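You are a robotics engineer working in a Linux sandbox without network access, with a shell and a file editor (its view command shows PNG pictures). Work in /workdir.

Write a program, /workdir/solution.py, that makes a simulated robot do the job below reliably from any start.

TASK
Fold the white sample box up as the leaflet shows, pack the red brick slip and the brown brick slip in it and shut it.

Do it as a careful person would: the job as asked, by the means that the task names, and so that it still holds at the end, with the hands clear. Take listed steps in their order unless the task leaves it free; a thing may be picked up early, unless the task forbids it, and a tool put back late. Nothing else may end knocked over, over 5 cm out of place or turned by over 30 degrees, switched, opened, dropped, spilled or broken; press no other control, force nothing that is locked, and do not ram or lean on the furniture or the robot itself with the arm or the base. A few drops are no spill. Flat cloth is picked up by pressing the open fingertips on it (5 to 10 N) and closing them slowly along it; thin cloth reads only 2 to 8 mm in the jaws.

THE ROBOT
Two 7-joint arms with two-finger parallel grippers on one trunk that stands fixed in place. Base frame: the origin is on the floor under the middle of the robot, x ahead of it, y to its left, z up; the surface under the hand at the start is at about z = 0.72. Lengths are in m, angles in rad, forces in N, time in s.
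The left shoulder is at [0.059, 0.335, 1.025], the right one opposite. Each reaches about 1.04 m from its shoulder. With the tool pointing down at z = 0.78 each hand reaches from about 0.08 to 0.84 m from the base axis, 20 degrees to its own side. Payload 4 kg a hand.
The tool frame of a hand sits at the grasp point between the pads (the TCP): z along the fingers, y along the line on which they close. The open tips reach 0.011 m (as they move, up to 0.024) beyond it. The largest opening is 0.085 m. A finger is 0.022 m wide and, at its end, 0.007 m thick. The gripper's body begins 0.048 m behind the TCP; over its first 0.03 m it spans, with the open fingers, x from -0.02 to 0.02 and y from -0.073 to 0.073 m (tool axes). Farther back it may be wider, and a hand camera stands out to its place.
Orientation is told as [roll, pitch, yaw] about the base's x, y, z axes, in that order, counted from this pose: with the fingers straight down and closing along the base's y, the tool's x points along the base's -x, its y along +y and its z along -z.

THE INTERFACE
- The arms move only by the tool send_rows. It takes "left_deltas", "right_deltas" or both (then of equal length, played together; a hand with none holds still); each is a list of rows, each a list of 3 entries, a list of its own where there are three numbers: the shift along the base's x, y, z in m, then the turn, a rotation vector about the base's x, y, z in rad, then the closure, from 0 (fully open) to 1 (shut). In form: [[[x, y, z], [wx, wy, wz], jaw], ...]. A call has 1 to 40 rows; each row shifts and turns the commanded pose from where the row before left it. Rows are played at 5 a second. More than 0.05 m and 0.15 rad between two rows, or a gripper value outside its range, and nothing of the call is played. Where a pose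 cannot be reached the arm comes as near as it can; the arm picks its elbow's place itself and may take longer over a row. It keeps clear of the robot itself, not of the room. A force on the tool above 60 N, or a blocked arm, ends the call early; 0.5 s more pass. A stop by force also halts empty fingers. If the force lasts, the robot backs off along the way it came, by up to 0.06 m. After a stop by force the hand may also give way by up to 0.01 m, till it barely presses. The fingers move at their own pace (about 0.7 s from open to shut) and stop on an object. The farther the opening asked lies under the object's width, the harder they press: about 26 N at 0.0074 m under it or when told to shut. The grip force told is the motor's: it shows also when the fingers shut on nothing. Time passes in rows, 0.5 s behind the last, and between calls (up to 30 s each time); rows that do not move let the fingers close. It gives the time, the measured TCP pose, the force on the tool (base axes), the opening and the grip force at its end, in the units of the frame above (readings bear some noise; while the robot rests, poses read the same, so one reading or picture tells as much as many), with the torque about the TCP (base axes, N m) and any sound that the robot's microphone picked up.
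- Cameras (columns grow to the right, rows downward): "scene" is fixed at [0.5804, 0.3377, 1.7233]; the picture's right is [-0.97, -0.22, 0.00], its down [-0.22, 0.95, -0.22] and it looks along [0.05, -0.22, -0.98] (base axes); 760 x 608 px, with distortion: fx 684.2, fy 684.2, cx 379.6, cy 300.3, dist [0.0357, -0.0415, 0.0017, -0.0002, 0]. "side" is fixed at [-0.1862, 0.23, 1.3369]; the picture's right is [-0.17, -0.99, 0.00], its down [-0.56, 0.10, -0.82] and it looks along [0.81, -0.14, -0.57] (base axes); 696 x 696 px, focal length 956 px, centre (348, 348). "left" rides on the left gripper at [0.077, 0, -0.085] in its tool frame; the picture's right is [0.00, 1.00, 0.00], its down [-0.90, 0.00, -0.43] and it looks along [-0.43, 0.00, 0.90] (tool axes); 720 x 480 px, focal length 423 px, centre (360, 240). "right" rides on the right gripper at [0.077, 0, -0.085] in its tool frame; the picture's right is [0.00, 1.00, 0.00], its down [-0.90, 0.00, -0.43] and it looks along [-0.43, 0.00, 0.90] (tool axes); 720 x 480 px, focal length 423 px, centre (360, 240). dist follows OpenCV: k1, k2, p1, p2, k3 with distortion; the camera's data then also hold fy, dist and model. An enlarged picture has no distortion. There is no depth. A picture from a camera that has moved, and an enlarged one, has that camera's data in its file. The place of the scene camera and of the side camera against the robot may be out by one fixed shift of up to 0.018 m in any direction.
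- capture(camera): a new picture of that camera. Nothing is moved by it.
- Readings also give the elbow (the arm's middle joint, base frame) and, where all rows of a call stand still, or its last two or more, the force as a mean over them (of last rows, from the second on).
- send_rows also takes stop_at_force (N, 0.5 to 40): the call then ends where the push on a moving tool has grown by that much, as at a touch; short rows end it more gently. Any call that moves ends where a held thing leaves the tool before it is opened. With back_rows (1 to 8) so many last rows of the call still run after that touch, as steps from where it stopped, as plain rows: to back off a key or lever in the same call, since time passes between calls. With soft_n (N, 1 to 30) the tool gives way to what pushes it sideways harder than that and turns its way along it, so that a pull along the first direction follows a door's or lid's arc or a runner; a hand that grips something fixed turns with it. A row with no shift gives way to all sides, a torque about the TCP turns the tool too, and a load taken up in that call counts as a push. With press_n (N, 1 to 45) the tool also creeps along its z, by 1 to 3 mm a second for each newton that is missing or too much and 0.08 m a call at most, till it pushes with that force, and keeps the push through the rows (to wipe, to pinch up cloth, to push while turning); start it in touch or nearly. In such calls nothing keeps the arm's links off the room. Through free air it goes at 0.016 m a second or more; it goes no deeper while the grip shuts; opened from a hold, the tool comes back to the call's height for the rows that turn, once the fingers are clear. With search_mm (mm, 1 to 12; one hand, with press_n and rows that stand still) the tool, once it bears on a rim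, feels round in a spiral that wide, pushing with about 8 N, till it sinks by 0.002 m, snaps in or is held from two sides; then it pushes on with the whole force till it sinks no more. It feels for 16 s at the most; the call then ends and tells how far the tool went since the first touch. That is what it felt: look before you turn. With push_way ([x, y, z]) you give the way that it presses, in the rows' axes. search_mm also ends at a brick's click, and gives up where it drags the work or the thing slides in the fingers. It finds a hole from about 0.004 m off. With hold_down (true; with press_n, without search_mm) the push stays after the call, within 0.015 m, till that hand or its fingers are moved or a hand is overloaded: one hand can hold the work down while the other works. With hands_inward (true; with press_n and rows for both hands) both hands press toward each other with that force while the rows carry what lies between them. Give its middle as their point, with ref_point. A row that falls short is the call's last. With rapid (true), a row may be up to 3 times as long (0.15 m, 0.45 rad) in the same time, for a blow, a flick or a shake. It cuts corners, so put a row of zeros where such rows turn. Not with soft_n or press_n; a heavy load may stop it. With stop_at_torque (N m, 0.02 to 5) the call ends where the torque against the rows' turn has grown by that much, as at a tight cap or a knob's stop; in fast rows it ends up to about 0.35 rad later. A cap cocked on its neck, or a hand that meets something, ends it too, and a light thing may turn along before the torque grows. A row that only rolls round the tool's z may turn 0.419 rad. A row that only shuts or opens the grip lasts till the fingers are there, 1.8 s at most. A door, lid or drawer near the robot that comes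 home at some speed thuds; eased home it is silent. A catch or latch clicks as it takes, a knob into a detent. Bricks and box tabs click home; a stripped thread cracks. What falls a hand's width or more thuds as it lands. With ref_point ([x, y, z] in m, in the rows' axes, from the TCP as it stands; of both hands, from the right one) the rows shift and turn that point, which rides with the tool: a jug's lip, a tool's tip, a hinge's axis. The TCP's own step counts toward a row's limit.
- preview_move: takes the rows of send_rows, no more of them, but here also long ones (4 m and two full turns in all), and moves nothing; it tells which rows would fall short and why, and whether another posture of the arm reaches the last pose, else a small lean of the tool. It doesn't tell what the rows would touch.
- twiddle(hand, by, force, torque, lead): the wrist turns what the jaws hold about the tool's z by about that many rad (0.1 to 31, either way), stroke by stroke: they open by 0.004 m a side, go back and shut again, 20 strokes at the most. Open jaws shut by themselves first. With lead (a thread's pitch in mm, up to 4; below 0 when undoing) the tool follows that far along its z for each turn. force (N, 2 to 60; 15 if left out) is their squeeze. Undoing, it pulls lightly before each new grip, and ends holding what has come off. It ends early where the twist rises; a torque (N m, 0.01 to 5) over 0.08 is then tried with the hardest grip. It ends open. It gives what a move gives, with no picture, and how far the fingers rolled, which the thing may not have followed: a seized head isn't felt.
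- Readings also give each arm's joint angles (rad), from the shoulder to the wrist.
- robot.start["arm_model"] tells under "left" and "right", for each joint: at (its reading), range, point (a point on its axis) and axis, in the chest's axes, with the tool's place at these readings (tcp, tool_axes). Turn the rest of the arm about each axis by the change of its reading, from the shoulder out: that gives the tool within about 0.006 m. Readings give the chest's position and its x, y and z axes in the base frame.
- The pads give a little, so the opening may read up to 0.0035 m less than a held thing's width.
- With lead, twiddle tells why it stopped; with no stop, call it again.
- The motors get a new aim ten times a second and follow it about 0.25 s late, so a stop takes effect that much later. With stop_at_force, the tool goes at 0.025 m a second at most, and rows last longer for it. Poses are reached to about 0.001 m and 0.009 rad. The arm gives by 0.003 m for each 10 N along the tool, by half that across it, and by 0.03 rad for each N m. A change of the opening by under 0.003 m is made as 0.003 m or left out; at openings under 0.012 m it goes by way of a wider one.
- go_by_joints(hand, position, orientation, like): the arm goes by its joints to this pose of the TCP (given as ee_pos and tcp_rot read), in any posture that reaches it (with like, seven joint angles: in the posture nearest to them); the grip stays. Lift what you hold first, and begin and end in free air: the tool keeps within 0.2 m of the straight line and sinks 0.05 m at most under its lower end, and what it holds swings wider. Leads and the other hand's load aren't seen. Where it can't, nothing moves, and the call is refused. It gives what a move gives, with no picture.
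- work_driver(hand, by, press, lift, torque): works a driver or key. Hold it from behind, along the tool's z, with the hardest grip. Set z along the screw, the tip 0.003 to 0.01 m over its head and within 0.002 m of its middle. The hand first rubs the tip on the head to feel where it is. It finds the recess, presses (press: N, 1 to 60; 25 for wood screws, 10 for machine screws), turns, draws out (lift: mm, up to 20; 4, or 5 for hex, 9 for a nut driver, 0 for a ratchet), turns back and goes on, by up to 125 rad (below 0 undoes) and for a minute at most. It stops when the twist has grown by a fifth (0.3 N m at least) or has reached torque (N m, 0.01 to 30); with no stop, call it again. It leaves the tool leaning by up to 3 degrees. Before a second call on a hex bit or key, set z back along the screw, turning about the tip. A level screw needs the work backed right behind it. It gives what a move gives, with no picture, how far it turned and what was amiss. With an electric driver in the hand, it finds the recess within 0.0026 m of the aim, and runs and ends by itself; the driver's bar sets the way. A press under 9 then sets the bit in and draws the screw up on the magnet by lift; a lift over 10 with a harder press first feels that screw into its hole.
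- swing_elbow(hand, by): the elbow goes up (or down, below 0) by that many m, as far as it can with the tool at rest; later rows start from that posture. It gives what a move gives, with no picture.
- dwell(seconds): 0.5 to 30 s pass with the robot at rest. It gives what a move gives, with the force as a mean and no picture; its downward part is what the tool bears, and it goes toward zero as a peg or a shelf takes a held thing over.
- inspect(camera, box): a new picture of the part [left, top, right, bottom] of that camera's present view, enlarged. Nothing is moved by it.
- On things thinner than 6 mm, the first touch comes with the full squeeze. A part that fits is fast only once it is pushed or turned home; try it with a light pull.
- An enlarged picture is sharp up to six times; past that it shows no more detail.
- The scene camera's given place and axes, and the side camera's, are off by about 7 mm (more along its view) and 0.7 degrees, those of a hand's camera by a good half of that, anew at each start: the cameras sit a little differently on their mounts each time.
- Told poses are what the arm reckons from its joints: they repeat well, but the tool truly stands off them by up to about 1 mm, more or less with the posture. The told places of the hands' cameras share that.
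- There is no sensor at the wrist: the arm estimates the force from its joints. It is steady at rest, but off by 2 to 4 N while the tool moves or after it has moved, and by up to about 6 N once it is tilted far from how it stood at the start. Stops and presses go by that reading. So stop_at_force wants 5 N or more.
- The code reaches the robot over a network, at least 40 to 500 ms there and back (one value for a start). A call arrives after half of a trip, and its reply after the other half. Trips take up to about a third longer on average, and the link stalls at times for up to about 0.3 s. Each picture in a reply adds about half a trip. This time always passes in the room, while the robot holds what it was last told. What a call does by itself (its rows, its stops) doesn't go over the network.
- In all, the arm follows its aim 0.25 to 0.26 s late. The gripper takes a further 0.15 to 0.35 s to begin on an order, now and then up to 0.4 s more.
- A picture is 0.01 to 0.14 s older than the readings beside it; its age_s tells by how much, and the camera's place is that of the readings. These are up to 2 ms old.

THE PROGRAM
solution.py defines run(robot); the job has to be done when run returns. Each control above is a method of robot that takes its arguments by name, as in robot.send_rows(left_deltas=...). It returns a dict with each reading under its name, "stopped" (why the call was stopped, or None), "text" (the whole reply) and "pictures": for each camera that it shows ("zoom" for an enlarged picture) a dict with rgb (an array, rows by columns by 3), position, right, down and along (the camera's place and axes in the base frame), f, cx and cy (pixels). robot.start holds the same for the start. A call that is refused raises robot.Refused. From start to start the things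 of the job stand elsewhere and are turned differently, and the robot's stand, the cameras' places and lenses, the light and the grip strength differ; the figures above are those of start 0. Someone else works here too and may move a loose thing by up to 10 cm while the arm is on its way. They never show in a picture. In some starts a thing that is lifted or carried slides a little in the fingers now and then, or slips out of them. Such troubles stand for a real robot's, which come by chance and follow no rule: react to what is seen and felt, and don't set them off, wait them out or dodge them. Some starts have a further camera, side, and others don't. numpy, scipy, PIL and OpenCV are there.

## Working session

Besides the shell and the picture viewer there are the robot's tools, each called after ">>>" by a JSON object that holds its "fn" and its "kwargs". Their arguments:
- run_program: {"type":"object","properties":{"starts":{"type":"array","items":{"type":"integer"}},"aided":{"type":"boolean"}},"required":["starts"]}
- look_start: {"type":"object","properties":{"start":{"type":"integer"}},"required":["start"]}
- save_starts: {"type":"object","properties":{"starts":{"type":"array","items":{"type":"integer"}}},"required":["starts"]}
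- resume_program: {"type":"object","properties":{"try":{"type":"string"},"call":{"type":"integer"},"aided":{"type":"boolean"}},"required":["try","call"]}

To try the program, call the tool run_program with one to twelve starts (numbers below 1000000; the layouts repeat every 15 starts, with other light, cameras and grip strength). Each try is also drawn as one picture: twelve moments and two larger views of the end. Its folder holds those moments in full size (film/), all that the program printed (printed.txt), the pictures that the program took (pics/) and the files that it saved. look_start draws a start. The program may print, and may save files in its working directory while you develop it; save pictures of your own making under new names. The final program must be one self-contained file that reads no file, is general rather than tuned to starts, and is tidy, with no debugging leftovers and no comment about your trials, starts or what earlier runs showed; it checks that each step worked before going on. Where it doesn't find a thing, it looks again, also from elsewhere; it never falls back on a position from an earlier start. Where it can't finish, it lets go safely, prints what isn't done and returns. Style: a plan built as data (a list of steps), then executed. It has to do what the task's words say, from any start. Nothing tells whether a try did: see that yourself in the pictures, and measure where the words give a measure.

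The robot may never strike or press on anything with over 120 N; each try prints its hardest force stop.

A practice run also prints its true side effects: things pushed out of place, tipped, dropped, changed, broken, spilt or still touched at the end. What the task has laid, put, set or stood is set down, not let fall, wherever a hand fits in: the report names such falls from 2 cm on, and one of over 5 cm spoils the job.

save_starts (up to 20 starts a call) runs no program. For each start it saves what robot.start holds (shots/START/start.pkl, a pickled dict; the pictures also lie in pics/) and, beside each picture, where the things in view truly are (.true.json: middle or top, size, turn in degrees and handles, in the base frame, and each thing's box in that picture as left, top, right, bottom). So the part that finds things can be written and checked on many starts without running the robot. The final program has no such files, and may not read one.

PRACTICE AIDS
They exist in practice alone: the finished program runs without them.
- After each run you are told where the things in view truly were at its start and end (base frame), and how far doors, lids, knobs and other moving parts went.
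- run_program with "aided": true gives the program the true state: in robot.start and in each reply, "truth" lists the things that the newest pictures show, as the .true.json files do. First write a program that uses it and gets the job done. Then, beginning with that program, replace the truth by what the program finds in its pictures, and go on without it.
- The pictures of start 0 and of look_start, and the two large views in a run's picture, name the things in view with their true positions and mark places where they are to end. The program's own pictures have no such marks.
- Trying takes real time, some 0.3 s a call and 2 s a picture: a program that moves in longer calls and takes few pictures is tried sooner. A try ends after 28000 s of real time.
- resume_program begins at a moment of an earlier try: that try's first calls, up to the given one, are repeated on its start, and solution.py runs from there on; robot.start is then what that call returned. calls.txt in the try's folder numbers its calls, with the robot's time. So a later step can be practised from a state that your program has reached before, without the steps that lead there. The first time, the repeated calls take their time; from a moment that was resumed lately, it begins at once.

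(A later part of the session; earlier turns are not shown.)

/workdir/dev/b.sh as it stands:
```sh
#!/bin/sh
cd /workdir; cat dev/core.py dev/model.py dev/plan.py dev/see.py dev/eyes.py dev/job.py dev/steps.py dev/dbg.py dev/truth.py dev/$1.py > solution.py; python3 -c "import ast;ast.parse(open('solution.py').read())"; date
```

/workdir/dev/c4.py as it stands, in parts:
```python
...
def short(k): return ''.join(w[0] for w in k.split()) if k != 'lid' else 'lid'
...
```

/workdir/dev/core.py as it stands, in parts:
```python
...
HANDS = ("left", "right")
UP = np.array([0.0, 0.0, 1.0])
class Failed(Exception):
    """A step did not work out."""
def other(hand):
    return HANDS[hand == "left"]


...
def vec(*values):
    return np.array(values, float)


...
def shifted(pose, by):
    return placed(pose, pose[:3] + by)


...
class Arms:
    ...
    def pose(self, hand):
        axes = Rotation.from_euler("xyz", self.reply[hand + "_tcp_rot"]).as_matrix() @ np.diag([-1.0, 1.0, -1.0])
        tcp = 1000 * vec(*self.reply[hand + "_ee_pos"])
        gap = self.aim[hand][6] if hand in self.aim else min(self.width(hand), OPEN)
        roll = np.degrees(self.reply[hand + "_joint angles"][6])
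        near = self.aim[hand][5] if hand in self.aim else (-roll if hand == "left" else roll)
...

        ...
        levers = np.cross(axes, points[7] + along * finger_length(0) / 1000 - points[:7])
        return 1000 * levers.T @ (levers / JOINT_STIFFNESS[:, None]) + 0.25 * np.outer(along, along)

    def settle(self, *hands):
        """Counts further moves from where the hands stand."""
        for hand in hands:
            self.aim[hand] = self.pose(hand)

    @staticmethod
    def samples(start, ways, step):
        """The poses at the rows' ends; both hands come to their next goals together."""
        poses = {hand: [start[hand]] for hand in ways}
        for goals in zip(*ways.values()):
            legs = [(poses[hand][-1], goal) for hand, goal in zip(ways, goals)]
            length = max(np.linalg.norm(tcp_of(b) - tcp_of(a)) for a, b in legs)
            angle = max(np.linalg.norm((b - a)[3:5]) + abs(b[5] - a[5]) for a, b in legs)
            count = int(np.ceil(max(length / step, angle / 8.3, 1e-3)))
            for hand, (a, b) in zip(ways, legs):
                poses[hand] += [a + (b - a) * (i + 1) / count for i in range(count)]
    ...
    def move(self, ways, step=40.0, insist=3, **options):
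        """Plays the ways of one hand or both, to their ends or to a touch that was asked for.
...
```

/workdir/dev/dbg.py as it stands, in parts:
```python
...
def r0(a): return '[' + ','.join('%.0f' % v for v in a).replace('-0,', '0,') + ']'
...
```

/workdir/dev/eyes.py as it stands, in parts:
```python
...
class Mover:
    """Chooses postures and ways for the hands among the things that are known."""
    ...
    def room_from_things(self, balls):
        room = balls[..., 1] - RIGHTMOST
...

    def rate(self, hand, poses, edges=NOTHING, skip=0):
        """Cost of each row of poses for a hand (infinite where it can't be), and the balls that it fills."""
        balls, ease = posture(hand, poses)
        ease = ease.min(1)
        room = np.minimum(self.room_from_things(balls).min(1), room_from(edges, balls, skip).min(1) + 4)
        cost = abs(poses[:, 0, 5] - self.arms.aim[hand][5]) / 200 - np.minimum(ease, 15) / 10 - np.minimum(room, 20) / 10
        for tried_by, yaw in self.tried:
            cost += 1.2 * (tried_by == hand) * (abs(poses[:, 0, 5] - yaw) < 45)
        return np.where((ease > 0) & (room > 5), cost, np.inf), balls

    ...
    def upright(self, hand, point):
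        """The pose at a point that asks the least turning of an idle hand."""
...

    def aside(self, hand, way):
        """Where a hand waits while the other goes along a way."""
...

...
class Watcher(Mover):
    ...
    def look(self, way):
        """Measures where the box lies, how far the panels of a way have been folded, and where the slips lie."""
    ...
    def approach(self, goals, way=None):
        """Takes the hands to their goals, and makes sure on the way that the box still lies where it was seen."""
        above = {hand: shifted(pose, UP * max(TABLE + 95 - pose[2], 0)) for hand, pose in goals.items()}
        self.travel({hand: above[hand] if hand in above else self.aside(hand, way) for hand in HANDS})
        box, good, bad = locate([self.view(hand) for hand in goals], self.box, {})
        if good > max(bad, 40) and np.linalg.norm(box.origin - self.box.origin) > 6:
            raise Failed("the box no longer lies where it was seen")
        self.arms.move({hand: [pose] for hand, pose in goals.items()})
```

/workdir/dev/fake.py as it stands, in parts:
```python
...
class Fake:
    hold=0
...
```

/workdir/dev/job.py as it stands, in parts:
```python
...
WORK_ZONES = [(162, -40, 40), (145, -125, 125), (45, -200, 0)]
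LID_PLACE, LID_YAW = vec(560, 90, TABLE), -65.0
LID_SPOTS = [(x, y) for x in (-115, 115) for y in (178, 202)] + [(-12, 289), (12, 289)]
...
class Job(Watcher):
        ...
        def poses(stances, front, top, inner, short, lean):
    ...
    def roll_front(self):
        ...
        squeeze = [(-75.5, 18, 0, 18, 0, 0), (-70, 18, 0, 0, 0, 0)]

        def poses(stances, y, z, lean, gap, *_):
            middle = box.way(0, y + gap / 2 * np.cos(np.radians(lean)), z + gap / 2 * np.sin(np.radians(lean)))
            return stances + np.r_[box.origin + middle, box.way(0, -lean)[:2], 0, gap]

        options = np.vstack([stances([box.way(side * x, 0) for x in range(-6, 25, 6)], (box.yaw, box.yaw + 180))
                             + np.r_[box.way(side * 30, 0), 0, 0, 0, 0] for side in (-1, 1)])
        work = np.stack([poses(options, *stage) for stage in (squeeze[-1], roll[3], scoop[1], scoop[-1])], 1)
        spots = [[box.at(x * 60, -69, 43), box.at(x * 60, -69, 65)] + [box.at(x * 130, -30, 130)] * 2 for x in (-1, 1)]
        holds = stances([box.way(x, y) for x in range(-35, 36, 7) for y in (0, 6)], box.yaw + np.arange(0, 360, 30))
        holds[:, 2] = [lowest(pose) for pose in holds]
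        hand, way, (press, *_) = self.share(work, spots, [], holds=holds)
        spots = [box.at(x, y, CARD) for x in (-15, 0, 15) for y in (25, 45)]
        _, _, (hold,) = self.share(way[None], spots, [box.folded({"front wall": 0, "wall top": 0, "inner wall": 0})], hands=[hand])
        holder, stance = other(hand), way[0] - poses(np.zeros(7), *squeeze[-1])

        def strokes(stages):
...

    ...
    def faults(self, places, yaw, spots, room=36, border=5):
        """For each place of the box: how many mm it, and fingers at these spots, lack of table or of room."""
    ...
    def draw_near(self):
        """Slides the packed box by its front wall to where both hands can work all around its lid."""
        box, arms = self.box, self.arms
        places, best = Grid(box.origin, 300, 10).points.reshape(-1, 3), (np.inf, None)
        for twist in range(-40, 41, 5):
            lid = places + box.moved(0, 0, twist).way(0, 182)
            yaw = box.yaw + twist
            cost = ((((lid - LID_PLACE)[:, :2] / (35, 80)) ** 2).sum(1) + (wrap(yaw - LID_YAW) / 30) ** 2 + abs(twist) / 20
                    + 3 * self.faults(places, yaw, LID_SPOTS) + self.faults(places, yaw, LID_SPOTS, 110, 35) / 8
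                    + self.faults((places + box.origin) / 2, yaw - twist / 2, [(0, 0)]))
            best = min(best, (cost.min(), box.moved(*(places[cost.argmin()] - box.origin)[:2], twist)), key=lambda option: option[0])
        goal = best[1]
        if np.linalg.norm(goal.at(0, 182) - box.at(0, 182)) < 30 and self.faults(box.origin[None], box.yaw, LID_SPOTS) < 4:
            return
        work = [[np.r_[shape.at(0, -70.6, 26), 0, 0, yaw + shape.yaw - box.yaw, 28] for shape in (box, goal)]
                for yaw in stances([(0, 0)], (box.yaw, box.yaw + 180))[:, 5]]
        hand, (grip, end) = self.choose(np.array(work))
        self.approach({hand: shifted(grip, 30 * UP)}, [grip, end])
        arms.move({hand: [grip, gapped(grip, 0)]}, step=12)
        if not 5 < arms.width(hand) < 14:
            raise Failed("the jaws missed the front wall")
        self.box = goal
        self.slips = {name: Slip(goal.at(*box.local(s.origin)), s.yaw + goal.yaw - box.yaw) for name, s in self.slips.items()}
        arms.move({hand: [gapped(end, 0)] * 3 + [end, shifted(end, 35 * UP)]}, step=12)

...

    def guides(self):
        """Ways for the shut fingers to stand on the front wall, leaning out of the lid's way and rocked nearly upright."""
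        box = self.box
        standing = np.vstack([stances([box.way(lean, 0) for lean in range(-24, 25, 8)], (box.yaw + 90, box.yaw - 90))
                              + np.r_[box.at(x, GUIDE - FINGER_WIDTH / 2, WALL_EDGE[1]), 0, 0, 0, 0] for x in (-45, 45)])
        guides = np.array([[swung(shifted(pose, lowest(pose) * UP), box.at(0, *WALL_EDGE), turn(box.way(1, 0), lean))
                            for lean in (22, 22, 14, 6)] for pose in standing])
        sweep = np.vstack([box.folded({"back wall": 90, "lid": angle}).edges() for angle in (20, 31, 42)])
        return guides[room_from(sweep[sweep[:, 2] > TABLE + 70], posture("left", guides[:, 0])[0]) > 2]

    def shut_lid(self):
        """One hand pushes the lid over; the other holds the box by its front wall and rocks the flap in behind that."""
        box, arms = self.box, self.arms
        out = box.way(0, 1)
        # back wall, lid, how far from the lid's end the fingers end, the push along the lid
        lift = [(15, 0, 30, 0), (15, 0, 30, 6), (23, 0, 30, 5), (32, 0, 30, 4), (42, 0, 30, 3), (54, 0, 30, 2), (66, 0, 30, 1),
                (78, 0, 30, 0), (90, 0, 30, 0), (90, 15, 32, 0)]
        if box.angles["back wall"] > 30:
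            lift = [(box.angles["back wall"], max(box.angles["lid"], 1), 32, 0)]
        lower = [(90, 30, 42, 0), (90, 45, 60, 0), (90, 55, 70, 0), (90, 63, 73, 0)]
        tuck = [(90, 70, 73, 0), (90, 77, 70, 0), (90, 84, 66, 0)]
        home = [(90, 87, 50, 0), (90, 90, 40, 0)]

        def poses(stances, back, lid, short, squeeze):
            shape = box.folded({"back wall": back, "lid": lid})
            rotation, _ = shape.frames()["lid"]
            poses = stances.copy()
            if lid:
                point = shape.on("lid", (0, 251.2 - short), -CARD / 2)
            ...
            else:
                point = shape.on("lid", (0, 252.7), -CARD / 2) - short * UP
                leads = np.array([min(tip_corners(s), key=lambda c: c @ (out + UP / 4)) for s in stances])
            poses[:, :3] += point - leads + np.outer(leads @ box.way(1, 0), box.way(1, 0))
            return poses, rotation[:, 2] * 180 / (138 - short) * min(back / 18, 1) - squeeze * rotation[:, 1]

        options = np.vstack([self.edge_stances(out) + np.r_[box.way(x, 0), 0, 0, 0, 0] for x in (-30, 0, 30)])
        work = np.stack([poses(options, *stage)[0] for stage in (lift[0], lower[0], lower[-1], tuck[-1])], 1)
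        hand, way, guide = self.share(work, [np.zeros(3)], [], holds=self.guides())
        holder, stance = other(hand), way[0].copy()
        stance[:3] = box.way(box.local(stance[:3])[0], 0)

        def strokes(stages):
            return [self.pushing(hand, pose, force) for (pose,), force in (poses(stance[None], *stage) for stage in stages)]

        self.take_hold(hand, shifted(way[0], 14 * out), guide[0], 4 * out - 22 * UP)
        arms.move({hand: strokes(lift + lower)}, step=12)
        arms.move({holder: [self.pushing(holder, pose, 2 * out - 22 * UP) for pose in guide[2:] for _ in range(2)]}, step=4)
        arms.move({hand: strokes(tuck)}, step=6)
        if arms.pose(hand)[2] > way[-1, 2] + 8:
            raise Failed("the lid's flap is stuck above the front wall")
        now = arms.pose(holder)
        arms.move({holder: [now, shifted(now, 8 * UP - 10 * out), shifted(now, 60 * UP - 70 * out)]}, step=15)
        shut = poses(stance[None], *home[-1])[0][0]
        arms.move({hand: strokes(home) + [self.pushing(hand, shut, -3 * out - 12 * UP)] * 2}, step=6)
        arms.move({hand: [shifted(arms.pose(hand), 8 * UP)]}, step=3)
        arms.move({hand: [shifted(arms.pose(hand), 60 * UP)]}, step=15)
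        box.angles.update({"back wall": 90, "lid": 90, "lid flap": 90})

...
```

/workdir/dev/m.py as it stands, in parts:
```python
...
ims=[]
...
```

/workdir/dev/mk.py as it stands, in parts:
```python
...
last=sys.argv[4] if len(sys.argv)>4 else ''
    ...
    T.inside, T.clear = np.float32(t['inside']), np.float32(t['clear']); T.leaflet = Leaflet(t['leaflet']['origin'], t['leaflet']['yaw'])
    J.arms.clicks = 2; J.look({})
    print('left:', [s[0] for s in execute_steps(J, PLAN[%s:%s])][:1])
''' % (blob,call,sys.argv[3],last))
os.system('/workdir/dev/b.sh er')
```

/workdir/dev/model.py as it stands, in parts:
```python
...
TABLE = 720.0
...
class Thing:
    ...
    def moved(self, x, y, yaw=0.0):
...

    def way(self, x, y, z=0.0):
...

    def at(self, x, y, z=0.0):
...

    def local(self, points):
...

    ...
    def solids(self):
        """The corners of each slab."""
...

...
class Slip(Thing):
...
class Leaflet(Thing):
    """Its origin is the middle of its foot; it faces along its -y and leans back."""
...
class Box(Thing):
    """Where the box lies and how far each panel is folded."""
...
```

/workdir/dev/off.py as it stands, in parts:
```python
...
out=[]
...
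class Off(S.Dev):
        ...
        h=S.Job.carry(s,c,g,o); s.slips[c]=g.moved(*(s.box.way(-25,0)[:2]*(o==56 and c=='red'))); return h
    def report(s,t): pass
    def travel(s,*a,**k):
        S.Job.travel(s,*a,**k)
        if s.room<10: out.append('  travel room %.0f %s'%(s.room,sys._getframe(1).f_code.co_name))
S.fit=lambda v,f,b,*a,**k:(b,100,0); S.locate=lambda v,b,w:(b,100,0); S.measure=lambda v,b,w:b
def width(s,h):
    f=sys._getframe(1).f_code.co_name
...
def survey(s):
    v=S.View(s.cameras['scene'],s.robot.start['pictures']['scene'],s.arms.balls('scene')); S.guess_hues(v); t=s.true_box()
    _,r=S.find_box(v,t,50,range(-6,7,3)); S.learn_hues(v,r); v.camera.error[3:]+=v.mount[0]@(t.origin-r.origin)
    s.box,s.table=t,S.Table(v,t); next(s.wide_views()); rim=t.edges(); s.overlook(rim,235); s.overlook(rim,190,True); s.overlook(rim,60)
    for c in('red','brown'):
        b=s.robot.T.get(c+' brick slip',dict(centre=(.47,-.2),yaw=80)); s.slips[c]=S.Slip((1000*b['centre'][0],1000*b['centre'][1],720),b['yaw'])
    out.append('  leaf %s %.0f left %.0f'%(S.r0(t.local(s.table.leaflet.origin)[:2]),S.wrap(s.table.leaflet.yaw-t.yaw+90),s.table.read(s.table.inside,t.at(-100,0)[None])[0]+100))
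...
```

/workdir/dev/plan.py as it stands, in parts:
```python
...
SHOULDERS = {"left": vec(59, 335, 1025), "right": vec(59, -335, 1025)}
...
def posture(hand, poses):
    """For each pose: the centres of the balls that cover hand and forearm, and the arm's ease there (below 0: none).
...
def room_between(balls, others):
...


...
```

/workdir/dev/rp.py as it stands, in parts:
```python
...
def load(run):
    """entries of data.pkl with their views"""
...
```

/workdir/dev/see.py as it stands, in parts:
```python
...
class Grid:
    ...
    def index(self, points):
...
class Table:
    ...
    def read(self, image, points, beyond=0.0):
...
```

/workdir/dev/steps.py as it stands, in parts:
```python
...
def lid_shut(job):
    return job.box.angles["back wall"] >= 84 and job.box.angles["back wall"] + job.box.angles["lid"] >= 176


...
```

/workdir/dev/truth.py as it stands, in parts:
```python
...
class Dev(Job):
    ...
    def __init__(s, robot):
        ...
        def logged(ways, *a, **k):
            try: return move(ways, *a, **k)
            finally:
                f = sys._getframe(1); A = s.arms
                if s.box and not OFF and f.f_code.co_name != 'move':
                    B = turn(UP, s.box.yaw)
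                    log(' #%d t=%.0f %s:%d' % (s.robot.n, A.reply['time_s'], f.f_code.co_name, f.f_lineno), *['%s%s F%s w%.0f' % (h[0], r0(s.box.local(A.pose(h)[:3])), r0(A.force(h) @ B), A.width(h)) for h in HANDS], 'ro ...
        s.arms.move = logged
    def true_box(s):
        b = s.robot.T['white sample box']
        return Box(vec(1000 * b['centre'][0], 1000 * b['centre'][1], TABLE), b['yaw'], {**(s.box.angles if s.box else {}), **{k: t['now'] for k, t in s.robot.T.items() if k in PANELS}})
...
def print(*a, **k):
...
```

View /workdir/v/a.png

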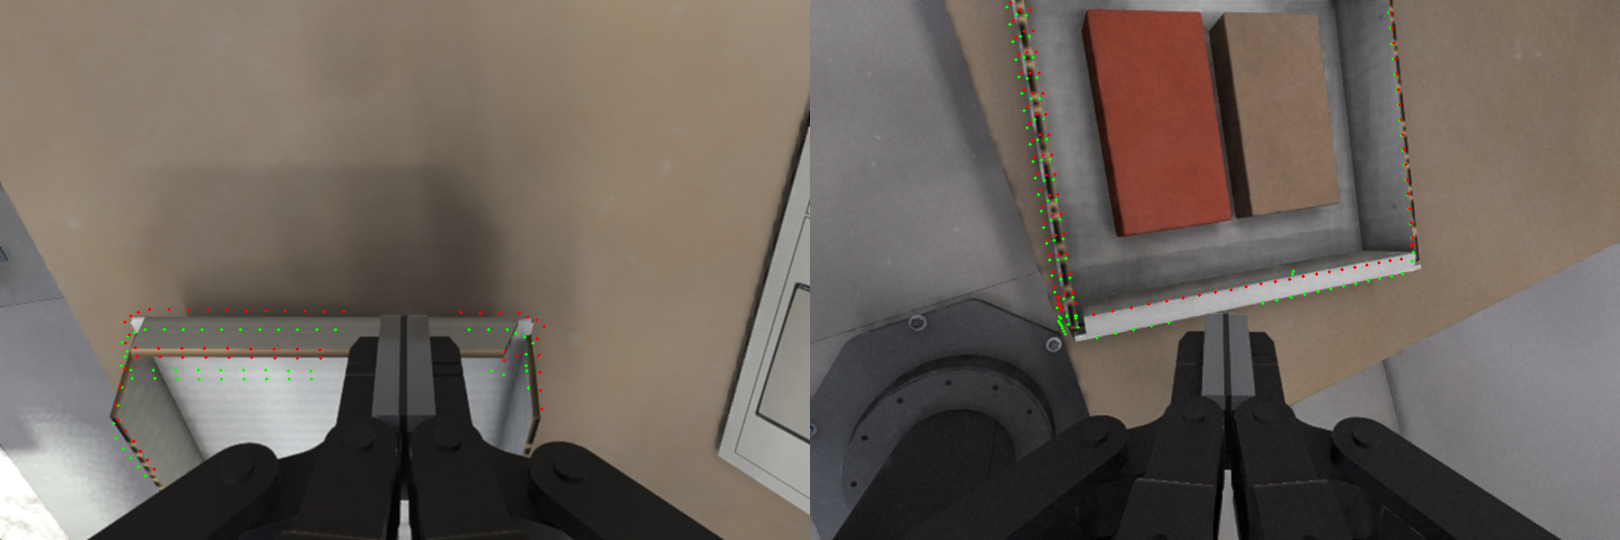

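```bash
cd /workdir/dev; python3 - <<'E'
from rp import *
D=load('061'); e=D[2]; print({k:round(v,1) for k,v in e['belief'][2].items() if 'lid' in k or 'back w' in k}, {k:round(v,1) for k,v in e['truth'][2].items() if 'lid' in k or 'back w' in k})
E
python3 - <<'E'
def edit(f,*pairs):
    s=open(f).read()
    for a,b in pairs:
        assert s.count(a)==1,(s.count(a),a); s=s.replace(a,b)
    open(f,'w').write(s)
open('ed.py','w').write('''def edit(f,*pairs):
    s=open('/workdir/dev/'+f).read()
    for a,b in pairs:
        assert s.count(a)==1,(s.count(a),a); s=s.replace(a,b)
    open('/workdir/dev/'+f,'w').write(s)
def between(f,a,b,new):
    s=open('/workdir/dev/'+f).read(); i=s.index(a); j=s.index(b,i) if b else len(s)
    open('/workdir/dev/'+f,'w').write(s[:i]+new+s[j:])
''')
edit('eyes.py',("self.box.origin) > 6:","self.box.origin) > 12:"))
edit('job.py',("for lean in (22, 22, 14, 6)]","for lean in (28, 28, 17, 6)]"),("(90, 55, 70, 0), (90, 63, 73, 0)]","(90, 55, 70, 0), (90, 63, 73, 0), (90, 71, 73, 0)]"),
 ("tuck = [(90, 70, 73, 0), (90, 77, 70, 0)","tuck = [(90, 77, 70, 0)"),("guide[0], 4 * out - 22 * UP)","guide[0], 6 * out - 22 * UP)"))
edit('truth.py',("""'room %.0f' % s.room if f.f_code.co_name == 'travel' else '')""","""'room %.0f' % s.room if f.f_code.co_name == 'travel' else '', s.changes())"""),
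("    def true_box(s):","""    last = {}
    def changes(s):
        if 'white sample box' not in s.robot.T: return ''
        t = s.true_box(); now = {**{short(k): v for k, v in t.angles.items() if k in s.robot.T}, 'X': t.origin[0], 'Y': t.origin[1], 'A': t.yaw}
        ch = {k: v for k, v in now.items() if abs(v - s.last.get(k, 0)) > 1.9}; s.last = {**s.last, **ch}
        return ' '.join('%s=%.0f' % kv for kv in ch.items())
    def true_box(s):"""))
edit('mk.py',("J.arms.clicks = 2; J.look({})","J.arms.clicks = 2\n    if 'white sample box' in J.robot.T and J.box.angles['front wall'] > 80: J.box.angles.update({'wall top': 80, 'inner wall': 99})\n    J.look({})"))
E
python3 mk.py 060_start4 226 15
```

```text
{'back wall': np.float64(12.4), 'lid': np.float64(3.0), 'right lid wing': np.float64(94.0), 'left lid wing': np.float64(92.6), 'lid flap': np.float64(66.3)} {'back wall': 12.3, 'lid': 0.1, 'right lid wing': 91.7, 'left lid wing': 89.8, 'lid flap': 65.4}
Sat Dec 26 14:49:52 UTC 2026
```

>>> {"fn": "resume_program", "kwargs": {"try": "060_start4", "call": 226, "aided": false}}

```text
start 4: the program ran to its end; ended at 555 s after 34 calls; force stops 0; side effects: none; picture: runs/062_start4/film.png
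truly, at the start (base frame, m): white sample box middle [0.55, 0.057, 0.721], turned -53.0 degrees; red brick slip middle [0.37, -0.039, 0.73], turned 128.0 degrees; white sample box inside top [0.551, 0.058, 0.723], turned -53.0 degrees; brown brick slip middle [0.505, -0.145, 0.73], turned -18.0 degrees; white sample box left back ear middle [0.564, 0.194, 0.721], turned to 0.0 degrees (shut 90.0, open 0.0); white sample box left side middle [0.489, 0.138, 0.721], turned to 0.0 degrees (shut 90.0, open 0.0); white sample box back wall middle [0.625, 0.113, 0.721], turned to -0.0 degrees (shut 90.0, open 0.0); white sample box left lid wing middle [0.643, 0.241, 0.721], turned to 0.0 degrees (shut 90.0, open 0.0); white sample box left front ear middle [0.413, 0.081, 0.721], turned to 0.0 degrees (shut 90.0, open 0.0); white sample box right front ear middle [0.534, -0.08, 0.721], turned to 0.0 degrees (shut 90.0, open 0.0); white sample box lid middle [0.696, 0.167, 0.721], turned to 0.0 degrees (shut 90.0, open 0.0); white sample box front wall middle [0.475, 0.001, 0.721], turned to -0.0 degrees (shut 90.0, open 0.0); white sample box wall top middle [0.457, -0.013, 0.721], turned to 0.0 degrees (shut 90.0, open 0.0); white sample box inner wall middle [0.438, -0.026, 0.721], turned to 0.0 degrees (shut 90.0, open 0.0); white sample box right back ear middle [0.685, 0.032, 0.721], turned to 0.0 degrees (shut 90.0, open 0.0); white sample box right side middle [0.611, -0.024, 0.721], turned to 0.0 degrees (shut 90.0, open 0.0)
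truly, at the end (base frame, m): white sample box middle [0.417, 0.001, 0.721], turned -55.0 degrees; red brick slip middle [0.404, 0.03, 0.733], turned -144.0 degrees; white sample box inside top [0.418, 0.002, 0.723], turned -55.0 degrees; brown brick slip middle [0.44, -0.019, 0.733], turned 36.0 degrees; white sample box wall top middle [0.359, -0.04, 0.761], turned to 77.8 degrees (shut 90.0, open 0.0); white sample box inner wall middle [0.362, -0.038, 0.743], turned to 101.1 degrees (shut 90.0, open 0.0); white sample box front wall middle [0.356, -0.042, 0.741], turned to 89.4 degrees (shut 90.0, open 0.0); white sample box lid flap middle [0.365, -0.036, 0.739], turned to 85.9 degrees (shut 90.0, open 0.0); white sample box lid middle [0.422, 0.004, 0.757], turned to 93.9 degrees (shut 90.0, open 0.0); white sample box right lid wing middle [0.464, -0.059, 0.743], turned to 91.7 degrees (shut 90.0, open 0.0); white sample box right side middle [0.464, -0.066, 0.741], turned to 89.4 degrees (shut 90.0, open 0.0); white sample box left back ear middle [0.44, 0.09, 0.741], turned to 89.4 degrees (shut 90.0, open 0.0); white sample box back wall middle [0.477, 0.044, 0.741], turned to 88.8 degrees (shut 90.0, open 0.0); white sample box left lid wing middle [0.375, 0.066, 0.743], turned to 89.8 degrees (shut 90.0, open 0.0); white sample box left side middle [0.369, 0.067, 0.741], turned to 89.4 degrees (shut 90.0, open 0.0); white sample box right back ear middle [0.509, -0.006, 0.741], turned to 89.4 degrees (shut 90.0, open 0.0)
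truly, parts that move: white sample box left back ear turns from 90 (shut) to 0 (open) degrees: 0 at the start, 0 to 89.9 on the way, 89.4 at the end; white sample box left side turns from 90 (shut) to 0 (open) degrees: 0 at the start, 0 to 89.4 on the way, 89.4 at the end; white sample box back wall turns from 90 (shut) to 0 (open) degrees: -0 at the start, -0 to 90.6 on the way, 88.8 at the end; white sample box left lid wing turns from 90 (shut) to 0 (open) degrees: 0 at the start, 0 to 89.8 on the way, 89.8 at the end; white sample box left front ear turns from 90 (shut) to 0 (open) degrees: 0 at the start, 0 to 90.1 on the way, 89.5 at the end; white sample box right front ear turns from 90 (shut) to 0 (open) degrees: 0 at the start, 0 to 90 on the way, 89.5 at the end; white sample box lid turns from 90 (shut) to 0 (open) degrees: 0 at the start, 0 to 93.9 on the way, 93.9 at the end; white sample box front wall turns from 90 (shut) to 0 (open) degrees: -0 at the start, -0 to 90.7 on the way, 89.4 at the end
left: []
```

```bash
cd /workdir; cut -c1-190 runs/062_start4/log.txt; python3 dev/m.py 062 "*" 2 560 "[-6,-5,-2,-1]"
```

```text
 #227 t=483 travel:914 l[-84,112,210] F[0,0,-2] w0 r[65,-108,209] F[0,-1,1] w0 room 90 
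LOOK t=483 box[418,2,-54] rs=88 ls=91 rfe=89 lfe=90 rbe=84 lbe=84 fw=88 wt=107 iw=85 bw=12 rlw=94 llw=92 lf=66 red[-30,6,92] brown[30,5,92]
== shut the lid (call 229)
  share left [30,258,16] [1,1,36] hold [-45,-74,45] [-36,5,30] room 35
 #230 t=488 travel:914 l[31,274,95] F[1,0,0] w0 r[-45,-74,95] F[0,-2,0] w0 room 87 
 #233 t=492 approach:1046 l[30,274,16] F[1,0,-1] w0 r[-45,-74,58] F[0,-2,-1] w0  
 #234 t=494 take_hold:1084 l[30,271,16] F[1,1,-2] w0 r[-45,-74,43] F[1,-5,15] w0  
 #236 t=503 shut_lid:1576 l[29,24,65] F[0,0,8] w0 r[-45,-75,43] F[1,-6,15] w0  
 #237 t=505 shut_lid:1577 l[30,23,64] F[0,2,4] w0 r[-45,-76,43] F[1,-7,16] w0  
 #238 t=506 shut_lid:1578 l[30,16,51] F[2,4,5] w0 r[-45,-76,43] F[1,-7,16] w0  
 #239 t=509 shut_lid:1582 l[29,13,49] F[1,0,0] w0 r[-46,-147,103] F[0,-1,0] w0  
 #240 t=511 shut_lid:1584 l[29,-15,38] F[2,2,6] w0 r[-46,-147,103] F[0,-1,0] w0  
 #241 t=513 shut_lid:1585 l[29,-15,47] F[0,0,1] w0 r[-45,-147,103] F[0,-1,-0] w0  
 #242 t=514 shut_lid:1586 l[29,-15,108] F[1,0,-1] w0 r[-46,-147,103] F[0,-1,-0] w0  
 #243 t=519 travel:914 l[-102,138,209] F[0,-1,-0] w0 r[30,-107,211] F[-1,-3,-1] w0 room 51 
LOOK t=519 box[419,2,-54] bw=90 lid=84 lf=90 red[-31,6,92] brown[29,5,92]
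== shut the lid (call 245)
  share right [30,-21,53] [10,-12,36] hold [-45,-74,44] [-27,-10,-146] room 52
 #246 t=528 travel:914 l[-45,-74,96] F[1,-1,0] w0 r[30,-6,94] F[1,-3,-0] w0 room 24 
 #249 t=530 approach:1046 l[-45,-73,57] F[2,-1,1] w0 r[30,-7,51] F[1,-2,0] w0  
 #250 t=532 take_hold:1084 l[-46,-72,43] F[2,-5,18] w0 r[30,-6,53] F[1,-2,-1] w0  
 #251 t=536 shut_lid:1576 l[-45,-73,43] F[2,-4,18] w0 r[31,23,63] F[0,-2,2] w0  
 #252 t=538 shut_lid:1577 l[-45,-73,43] F[1,1,18] w0 r[30,24,64] F[0,-2,2] w0  
 #253 t=539 shut_lid:1578 l[-45,-73,43] F[1,0,18] w0 r[31,14,50] F[0,-2,1] w0  
 #254 t=542 shut_lid:1582 l[-45,-144,103] F[1,-1,-1] w0 r[31,14,51] F[0,-2,1] w0  
 #255 t=544 shut_lid:1584 l[-45,-144,102] F[1,-1,-1] w0 r[30,-15,39] F[0,1,5] w0  
 #256 t=546 shut_lid:1585 l[-45,-144,102] F[1,0,-0] w0 r[31,-14,48] F[0,-3,-1] w0  
 #257 t=547 shut_lid:1586 l[-45,-144,102] F[1,-1,-0] w0 r[32,-13,109] F[1,-2,-1] w0  
 #258 t=554 travel:914 l[-48,210,210] F[1,0,-1] w0 r[29,-107,210] F[2,-2,1] w0 room 34 
LOOK t=554 box[420,1,-54] lid=89 red[-32,5,92] brown[28,4,92]
!! left: []
runs/062_start4 4
```

View /workdir/v/a.png

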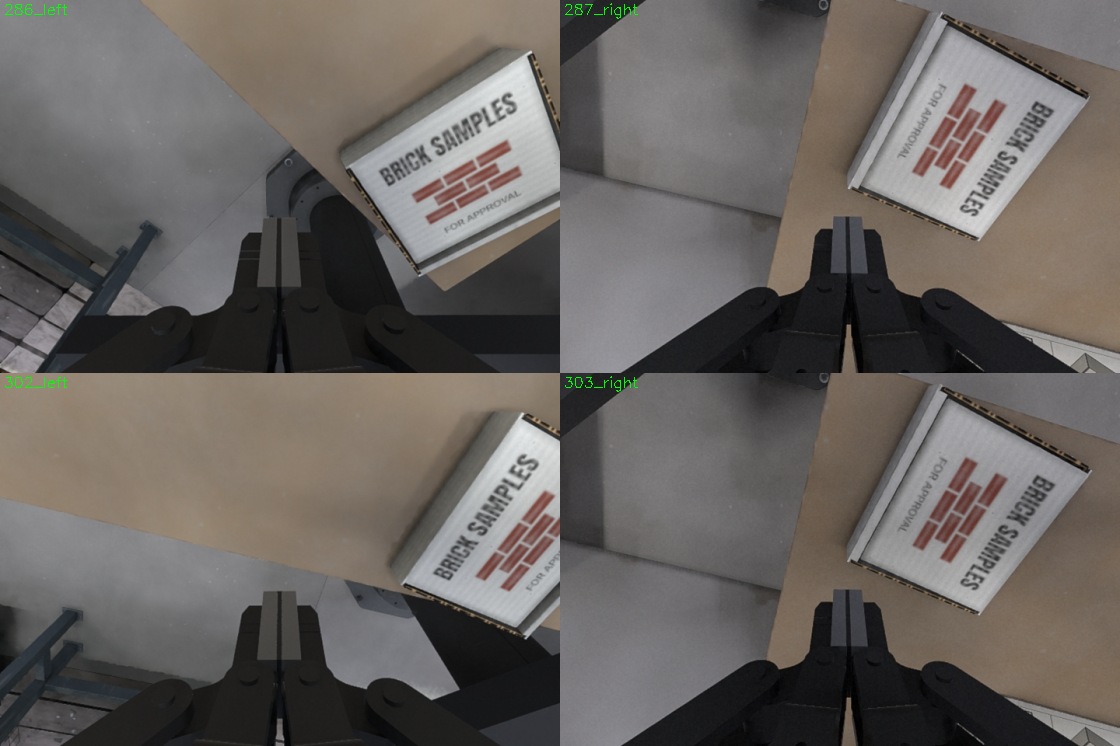

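```bash
cd /workdir/dev; python3 - <<'E'
from ed import *
edit('steps.py',('''job.box.angles["back wall"] >= 84 and job.box.angles["back wall"] + job.box.angles["lid"] >= 176''','''job.box.angles["back wall"] >= 80 and job.box.angles["back wall"] + job.box.angles["lid"] >= 168'''))
edit('job.py',("-3 * out - 12 * UP)","-2 * out - 7 * UP)"),
('''            raise Failed("the lid's flap is stuck''','''            arms.move({hand: strokes(lower[::-1] + [(50, 25, 30, 0)])}, step=12)
            raise Failed("the lid's flap is stuck'''))
edit('off.py',("    def report(s,t): pass\n","""    def report(s,t): pass
    def share(s,work,spots,shapes,*a,**k):
        try: return S.Dev.share(s,work,spots,shapes,*a,**k)
        except S.Failed:
            import pickle; pickle.dump((s.box,s.table,dict(s.arms.aim),work,spots,shapes,k),open('v/share_%d.pkl'%n,'wb')); raise
"""))
E
cd ..; dev/b.sh e2; export OMP_NUM_THREADS=1; python3 dev/off.py "[1]" | grep -v choose & python3 dev/off.py "[11]" | grep -v choose; wait; cat > dev/c7.py <<'E'
import sys,pickle; sys.path.insert(0,'.'); import solution as S, numpy as np, cv2
for n in eval(sys.argv[1]):
    box,table,aim,work,spots,shapes,k=pickle.load(open('v/share_%d.pkl'%n,'rb'))
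    M=S.Mover.__new__(S.Mover); M.box,M.table,M.tried=box,table,[]
    print(n,box.origin,box.yaw,table.leaflet.origin,table.leaflet.yaw)
    for h in S.HANDS:
        for name,p in (('work',work),('holds',k.get('holds'))):
            if p is None: continue
            b,e=S.posture(h,p); r=M.room_from_things(b).min(1); e=e.min(1)
            print(h,name,len(p),'ease',(e>0).sum(),'room',(r>5).sum(),'both',((e>0)&(r>5)).sum(), 'best ease %.0f'%e.max(), 'best with room %.0f'%e[r>5].max(initial=-99))
    im=np.dstack([np.uint8((table.inside>0)*120+(table.clear<1)*100)]*3)
    for c in box.solids()+table.leaflet.solids(): cv2.polylines(im,[cv2.convexHull(np.int32(table.grid.index(c)))],True,(0,255,0))
    for h in S.HANDS: cv2.circle(im,np.int32(table.grid.index(S.SHOULDERS[h])).tolist(),4,(0,0,255),-1)
    cv2.imwrite('v/s%d.png'%n,im.transpose(1,0,2)[::-1,::-1])
cv2.imwrite('v/a.png',np.hstack([cv2.imread('v/s%d.png'%n) for n in eval(sys.argv[1])]))
E
python3 dev/c7.py "[1,11]"
```

```text
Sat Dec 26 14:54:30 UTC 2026
11 cpu 8 robot 399 end [674,225,-32]
  leaf [172,206] 13 left 167
!! fold the right lid wing up: the hands find no room
1 cpu 9 robot 397 end [554,30,-51]
  leaf [220,59] -8 left 130
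!! shut the lid: the hands find no room
1 [413.  -84.2 720. ] -51.0 [ 683.43108504 -177.14076246  720.        ] -174.43891222953602
left work 114 ease 95 room 114 both 95 best ease 39 best with room 39
left holds 26 ease 21 room 26 both 21 best ease 37 best with room 37
right work 114 ease 47 room 114 both 47 best ease 7 best with room 7
right holds 26 ease 0 room 26 both 0 best ease -30 best with room -30
11 [578.  71. 720.] -32.0 [839.87181208  61.0966443  720.        ] -148.75466970715624
left work 57 ease 0 room 57 both 0 best ease -3 best with room -3
right work 57 ease 0 room 57 both 0 best ease -18 best with room -18
```

View /workdir/v/a.png

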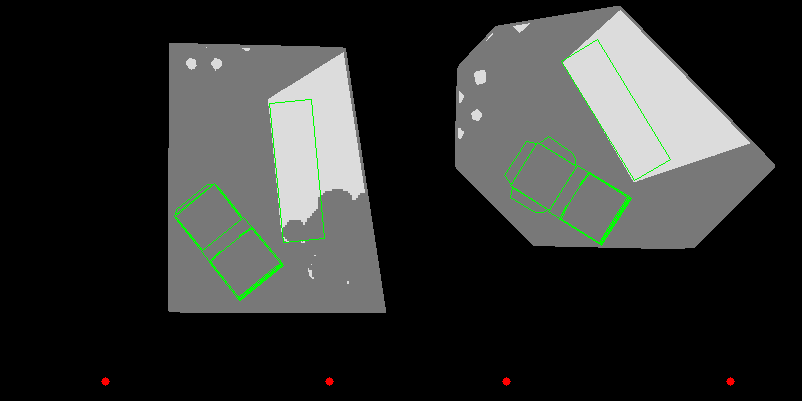

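```bash
cd /workdir; cat > dev/c8.py <<'E'
import sys,pickle; sys.path.insert(0,'.'); sys.path.insert(0,'dev'); import solution as S, numpy as np
from fake import Fake
class Stop(Exception): pass
class J(S.Job):
    def share(s,work,spots,shapes,lean=(0,0,0),holds=None,**k):
        e={h:S.posture(h,work)[1].min(1).max() for h in S.HANDS}
        if holds is not None: e={h:min(e[h],S.posture(S.other(h),holds)[1].min(1).max()) for h in S.HANDS}
        s.e=e; raise Stop
j=J(Fake(0))
ang={k:88 for k in S.PANELS if k.endswith(('side','ear')) or k in('front wall','wall top','inner wall')}
for yaw in (-20,-35,-50,-65,-80,-95):
    print('yaw',yaw,'  y:',list(range(-50,301,50)))
    for x in range(520,681,30):
        row=[]
        for y in range(-50,301,50):
            b=S.Box((0,0,720),yaw,ang); b.origin=np.array([x,y,720.])-b.way(0,182); j.box=b; j.slips={'red':S.Slip(b.at(0,0),yaw+90)}; es=[]
            for f,a,hs in ((j.fold_lid_flap,('right lid wing',),S.HANDS),(j.fold_lid_flap,('left lid wing',),['left']),(j.fold_lid_flap,('lid flap',),['left']),(j.shut_lid,(),['left'])):
                try: f(*a)
                except Stop: es.append(max(j.e[h] for h in hs))
            i=int(np.argmin(es)); row.append('%3d%s'%(es[i],'RLFS'[i]))
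        print(x,' '.join(row))
E
OMP_NUM_THREADS=1 python3 dev/c8.py
```

```text
yaw -20   y: [-50, 0, 50, 100, 150, 200, 250, 300]
520  29S  33R  30L  25L  20L  21L  24L  28L
550  27S  31R  29R  26L  21L  24L  27L  30L
580  25S  28R  25R  24R  21R  22R  29S  25S
610  24S  25R  23R  18R   7R   7R  16R  24S
640  22S  19R  12R   4R  -5R  -6R   2R  11R
670   9R   4R  -1R  -9R -19R -20R -11R  -3R
yaw -35   y: [-50, 0, 50, 100, 150, 200, 250, 300]
520  29S  24S  20S  16S  12S  10S   8S   7S
550  31S  27S  23S  19S  16S  13S  11S  11S
580  32L  29S  26S  22S  19S  17S  15S  14S
610  30R  28R  26R  25R  22S  20S  18S  17S
640  27R  25R  24R  22R  19R  11R  22S  21S
670  23R  23R  22R  15R   5R  -2R   8R  17R
yaw -50   y: [-50, 0, 50, 100, 150, 200, 250, 300]
520 -37S -52S -58S -10S   9S  15S  20S  25S
550  -9S -22S -28S  -5S   7S  13S  18S  24S
580  15S   6S   1S   0S   6S  12S  17S  23S
610  17S  12S   7S   4S   5S  10S  16S  22S
640  19S  15S  10S   7S   4S  10S  15S  21S
670  22S  17S  13S  10S   8S   9S  15S  21S
yaw -65   y: [-50, 0, 50, 100, 150, 200, 250, 300]
520 -49S   0S  20S  25S  30S  35S  30S  33S
550 -45S   4S  18S  23S  28S  34S  29S  32S
580 -38S  10S  16S  22S  27S  33S  28S  30S
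610 -28S   8S  15S  20S  26S  32S  27S  28S
640 -15S   7S  13S  19S  25S  27S  27S  25S
670  -1S   6S  13S  18S  23S  24S  22F  17F
yaw -80   y: [-50, 0, 50, 100, 150, 200, 250, 300]
520  27S  32S  34S  34S  35S  33S  35S  33S
550  26S  31S  32S  33S  34S  32S  34S  32S
580  23S  26S  28S  29S  31S  31S  33S  32S
610  15F  22F  24S  26S  27S  29S  28S  25F
640   1F   7F  12F  16F  17F  17F  15F  11F
670 -13F  -6F  -1F   1F   2F   2F   0F  -3F
yaw -95   y: [-50, 0, 50, 100, 150, 200, 250, 300]
520  27S  29S  32S  34S  35S  33S  28S  25S
550  19F  26S  29S  31S  34S  33S  30S  27S
580   5F  13F  19F  23F  26F  28F  30F  27S
610  -8F  -1F   4F   9F  11F  13F  15F  17F
640 -23F -15F  -9F  -5F  -3F  -1F   0F   2F
670 -37F -30F -24F -20F -18F -16F -14F -12F
```

```bash
cd /workdir/dev; python3 - <<'E'
from ed import *
edit('job.py',('''    def guides(self):
''','''    @staticmethod
    def guides(box):
'''),('''rocked nearly upright."""
        box = self.box
''','''rocked nearly upright."""
'''),("holds=self.guides())","holds=self.guides(box))"),
('''            best = min(best, (cost.min(), box.moved(*(places[cost.argmin()] - box.origin)[:2], twist)), key=lambda option: option[0])
''','''            guides = self.guides(box.moved(0, 0, twist))[:, ::3]
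            for i in np.argsort(cost)[:80:4]:
                shift = places[i] - box.origin
                ease = posture("right", guides + np.r_[shift, 0, 0, 0, 0])[1].min(1).max()
                best = min(best, (cost[i] + max(18 - ease, 0) / 3, box.moved(*shift[:2], twist)), key=lambda option: option[0])
'''),
('''        if np.linalg.norm(goal.at(0, 182) - box.at(0, 182)) < 30 and self.faults(box.origin[None], box.yaw, LID_SPOTS) < 4:
            return
''',''),
("LID_PLACE, LID_YAW = vec(560, 90, TABLE), -65.0","LID_PLACE, LID_YAW = vec(565, 110, TABLE), -70.0"))
edit('off.py',("    for c in('red','brown'):","""    import glob,pickle
    for f in sorted(glob.glob('runs/*_start*/survey.pkl'))[::-1]:
        if int(f.split('start')[1].split('/')[0])%15==n%15 and int(f[5:8])>=59:
            T=pickle.load(open(f,'rb'))['table']; s.table.inside,s.table.clear=T['inside'],T['clear']; s.table.leaflet=S.Leaflet(T['leaflet']['origin'],T['leaflet']['yaw']); break
    for c in('red','brown'):"""),
("        S.Job.travel(s,*a,**k)\n","""        try: S.Job.travel(s,*a,**k)
        except S.Failed:
            out.append('  travel failed %.0f %s %s'%(s.room,{h:S.r0(np.r_[s.box.local(p[:3]),p[3:]]) for h,p in s.arms.aim.items()},{h:S.r0(np.r_[s.box.local(p[:3]),p[3:]]) for h,p in a[0].items()})); raise
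"""))
E
cd ..; dev/b.sh e2; export OMP_NUM_THREADS=1; python3 dev/off.py "[1,10]" | grep -v choose & python3 dev/off.py "[11,13]" | grep -v choose; wait
```

```text
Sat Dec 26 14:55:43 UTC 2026
11 cpu 9 robot 403 end [557,145,-32]
  leaf [178,201] 14 left 172
13 cpu 11 robot 373 end [589,75,-92]
  leaf [231,139] 22 left 156
1 cpu 10 robot 398 end [562,43,-41]
  leaf [220,59] -8 left 130
!! shut the lid: the hands find no room
10 cpu 11 robot 347 end [549,107,-57]
  leaf [166,184] 28 left 176
  travel failed -19 {'left': '[-80,66,210,0,0,120,0]', 'right': '[150,-32,210,0,0,30,0]'} {'left': '[-30,-114,95,-21,4,113,58]', 'right': '[15,45,95,6,-10,0,0]'}
!! roll the front over the ears and lock it: the hands find no free way
```

```bash
cd /workdir/dev; python3 - <<'E'
from ed import *
edit('eyes.py',('''        above = {hand: shifted(pose, UP * max(TABLE + 95 - pose[2], 0)) for hand, pose in goals.items()}
        self.travel({hand: above[hand] if hand in above else self.aside(hand, way) for hand in HANDS})
''','''        lift = UP * max(TABLE + 95 - min(pose[2] for pose in goals.values()), 0)
        self.travel({hand: shifted(goals[hand], lift) if hand in goals else self.aside(hand, way) for hand in HANDS})
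'''))
E
cd ..; dev/b.sh e2; export OMP_NUM_THREADS=1; python3 dev/off.py "[10]" | grep -v choose; cat > dev/c9.py <<'E'
import sys,pickle; sys.path.insert(0,'.'); import solution as S, numpy as np, cv2
box,table,aim,work,spots,shapes,k=pickle.load(open('v/share_1.pkl','rb')); holds=k['holds']
M=S.Mover.__new__(S.Mover); M.box,M.table,M.tried=box,table,[]
wb,we=S.posture('left',work); hb,he=S.posture('right',holds)
for i,h in enumerate(holds):
    if he[i].min()>0:
        r=S.room_between(wb[we.min(1)>0],hb[i]).min(1); print(S.r0(box.local(h[0,:3])),S.r0(h[0,3:6]),S.r0(he[i]),'things %.0f'%M.room_from_things(hb[i]).min(),'room %.0f'%r.max())
E
python3 dev/c9.py
```

```text
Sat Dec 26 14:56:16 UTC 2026
10 cpu 13 robot 371 end [549,107,-57]
  leaf [166,184] 28 left 176
  travel room 1 approach
[45,-74,45] [-5,-31,53] [7,7,16,26] things -3 room 61
[45,-74,45] [-5,-31,-127] [7,7,16,25] things -3 room 76
[45,-74,45] [2,-36,55] [17,17,24,32] things -15 room 75
[45,-74,45] [2,-36,-125] [17,17,24,30] things -15 room 83
```

```bash
cd /workdir/dev; python3 - <<'E'
from ed import *
edit('job.py',('''                ease = posture("right", guides + np.r_[shift, 0, 0, 0, 0])[1].min(1).max()
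                best = min(best, (cost[i] + max(18 - ease, 0) / 3, box.moved(*shift[:2], twist)), key=lambda option: option[0])
''','''                awkward = min(self.rate("right", guides + np.r_[shift, 0, 0, 0, 0])[0].min(), 5)
                best = min(best, (cost[i] + 3 * awkward, box.moved(*shift[:2], twist)), key=lambda option: option[0])
'''))
edit('off.py',("        if s.room<10: out.append('  travel room %.0f %s'%(s.room,sys._getframe(1).f_code.co_name))","""        if s.room<10:
            g={**s.arms.aim}; b={h:S.posture(h,g[h]) for h in S.HANDS}
            out.append('  travel room %.0f %s; at end: between %.0f things %s ease %s'%(s.room,sys._getframe(1).f_code.co_name,S.room_between(b['left'][0],b['right'][0]),S.r0([s.room_from_things(b[h][0]) for h in S.HANDS]),S.r0([b[h][1] for h in S.HANDS])))"""))
E
cd ..; dev/b.sh e2; export OMP_NUM_THREADS=1; python3 dev/off.py "[10]" | grep -v choose & python3 dev/off.py "[1]" | grep -v choose; wait
```

```text
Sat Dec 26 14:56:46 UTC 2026
1 cpu 12 robot 424 end [569,20,-66]
  leaf [220,59] -8 left 130
10 cpu 12 robot 371 end [549,107,-57]
  leaf [166,184] 28 left 176
  travel room 1 approach; at end: between 73 things [327,161] ease [-15,10]
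```

```bash
cd /workdir/dev; python3 - <<'E'
from ed import *
edit('eyes.py',('''        ease = ease.min(1)
''','''        raised = poses + np.outer(poses[..., 2] < TABLE + 70, np.r_[80 * UP, 0, 0, 0, 0]).reshape(poses.shape)
        ease = np.minimum(ease, posture(hand, raised)[1] + 4).min(1)
'''))
edit('job.py',("(squeeze[-1], roll[3], scoop[1], scoop[-1])","(squeeze[-1], roll[3], scoop[0], scoop[-1])"))
E
cd ..; dev/b.sh e2; export OMP_NUM_THREADS=1; (timeout 560 python3 dev/off.py "range(0,15,2)" > v/off_a.txt 2>&1 &) ; timeout 560 python3 dev/off.py "range(1,15,2)" > v/off_b.txt 2>&1; sleep 17; cat v/off_a.txt v/off_b.txt | grep -v "choose\|leaf" | cut -c1-150
```

```text
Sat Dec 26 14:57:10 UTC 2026
0 cpu 11 robot 371 end [567,124,-33]
2 cpu 9 robot 386 end [580,131,-73]
  travel room 8 roll_front; at end: between 41 things [293,141] ease [22,34]
4 cpu 11 robot 411 end [572,110,-38]
6 cpu 13 robot 385 end [565,117,-57]
8 cpu 13 robot 402 end [570,111,-38]
  travel room 6 approach; at end: between 20 things [117,256] ease [-13,24]
10 cpu 13 robot 373 end [549,107,-57]
12 cpu 11 robot 392 end [585,121,-37]
14 cpu 10 robot 406 end [615,160,-42]
1 cpu 12 robot 424 end [569,20,-66]
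3 cpu 11 robot 405 end [562,99,-40]
5 cpu 12 robot 392 end [551,170,-58]
7 cpu 11 robot 394 end [553,210,-28]
9 cpu 12 robot 411 end [573,137,-57]
11 cpu 11 robot 402 end [561,156,-37]
13 cpu 13 robot 373 end [589,75,-92]
```

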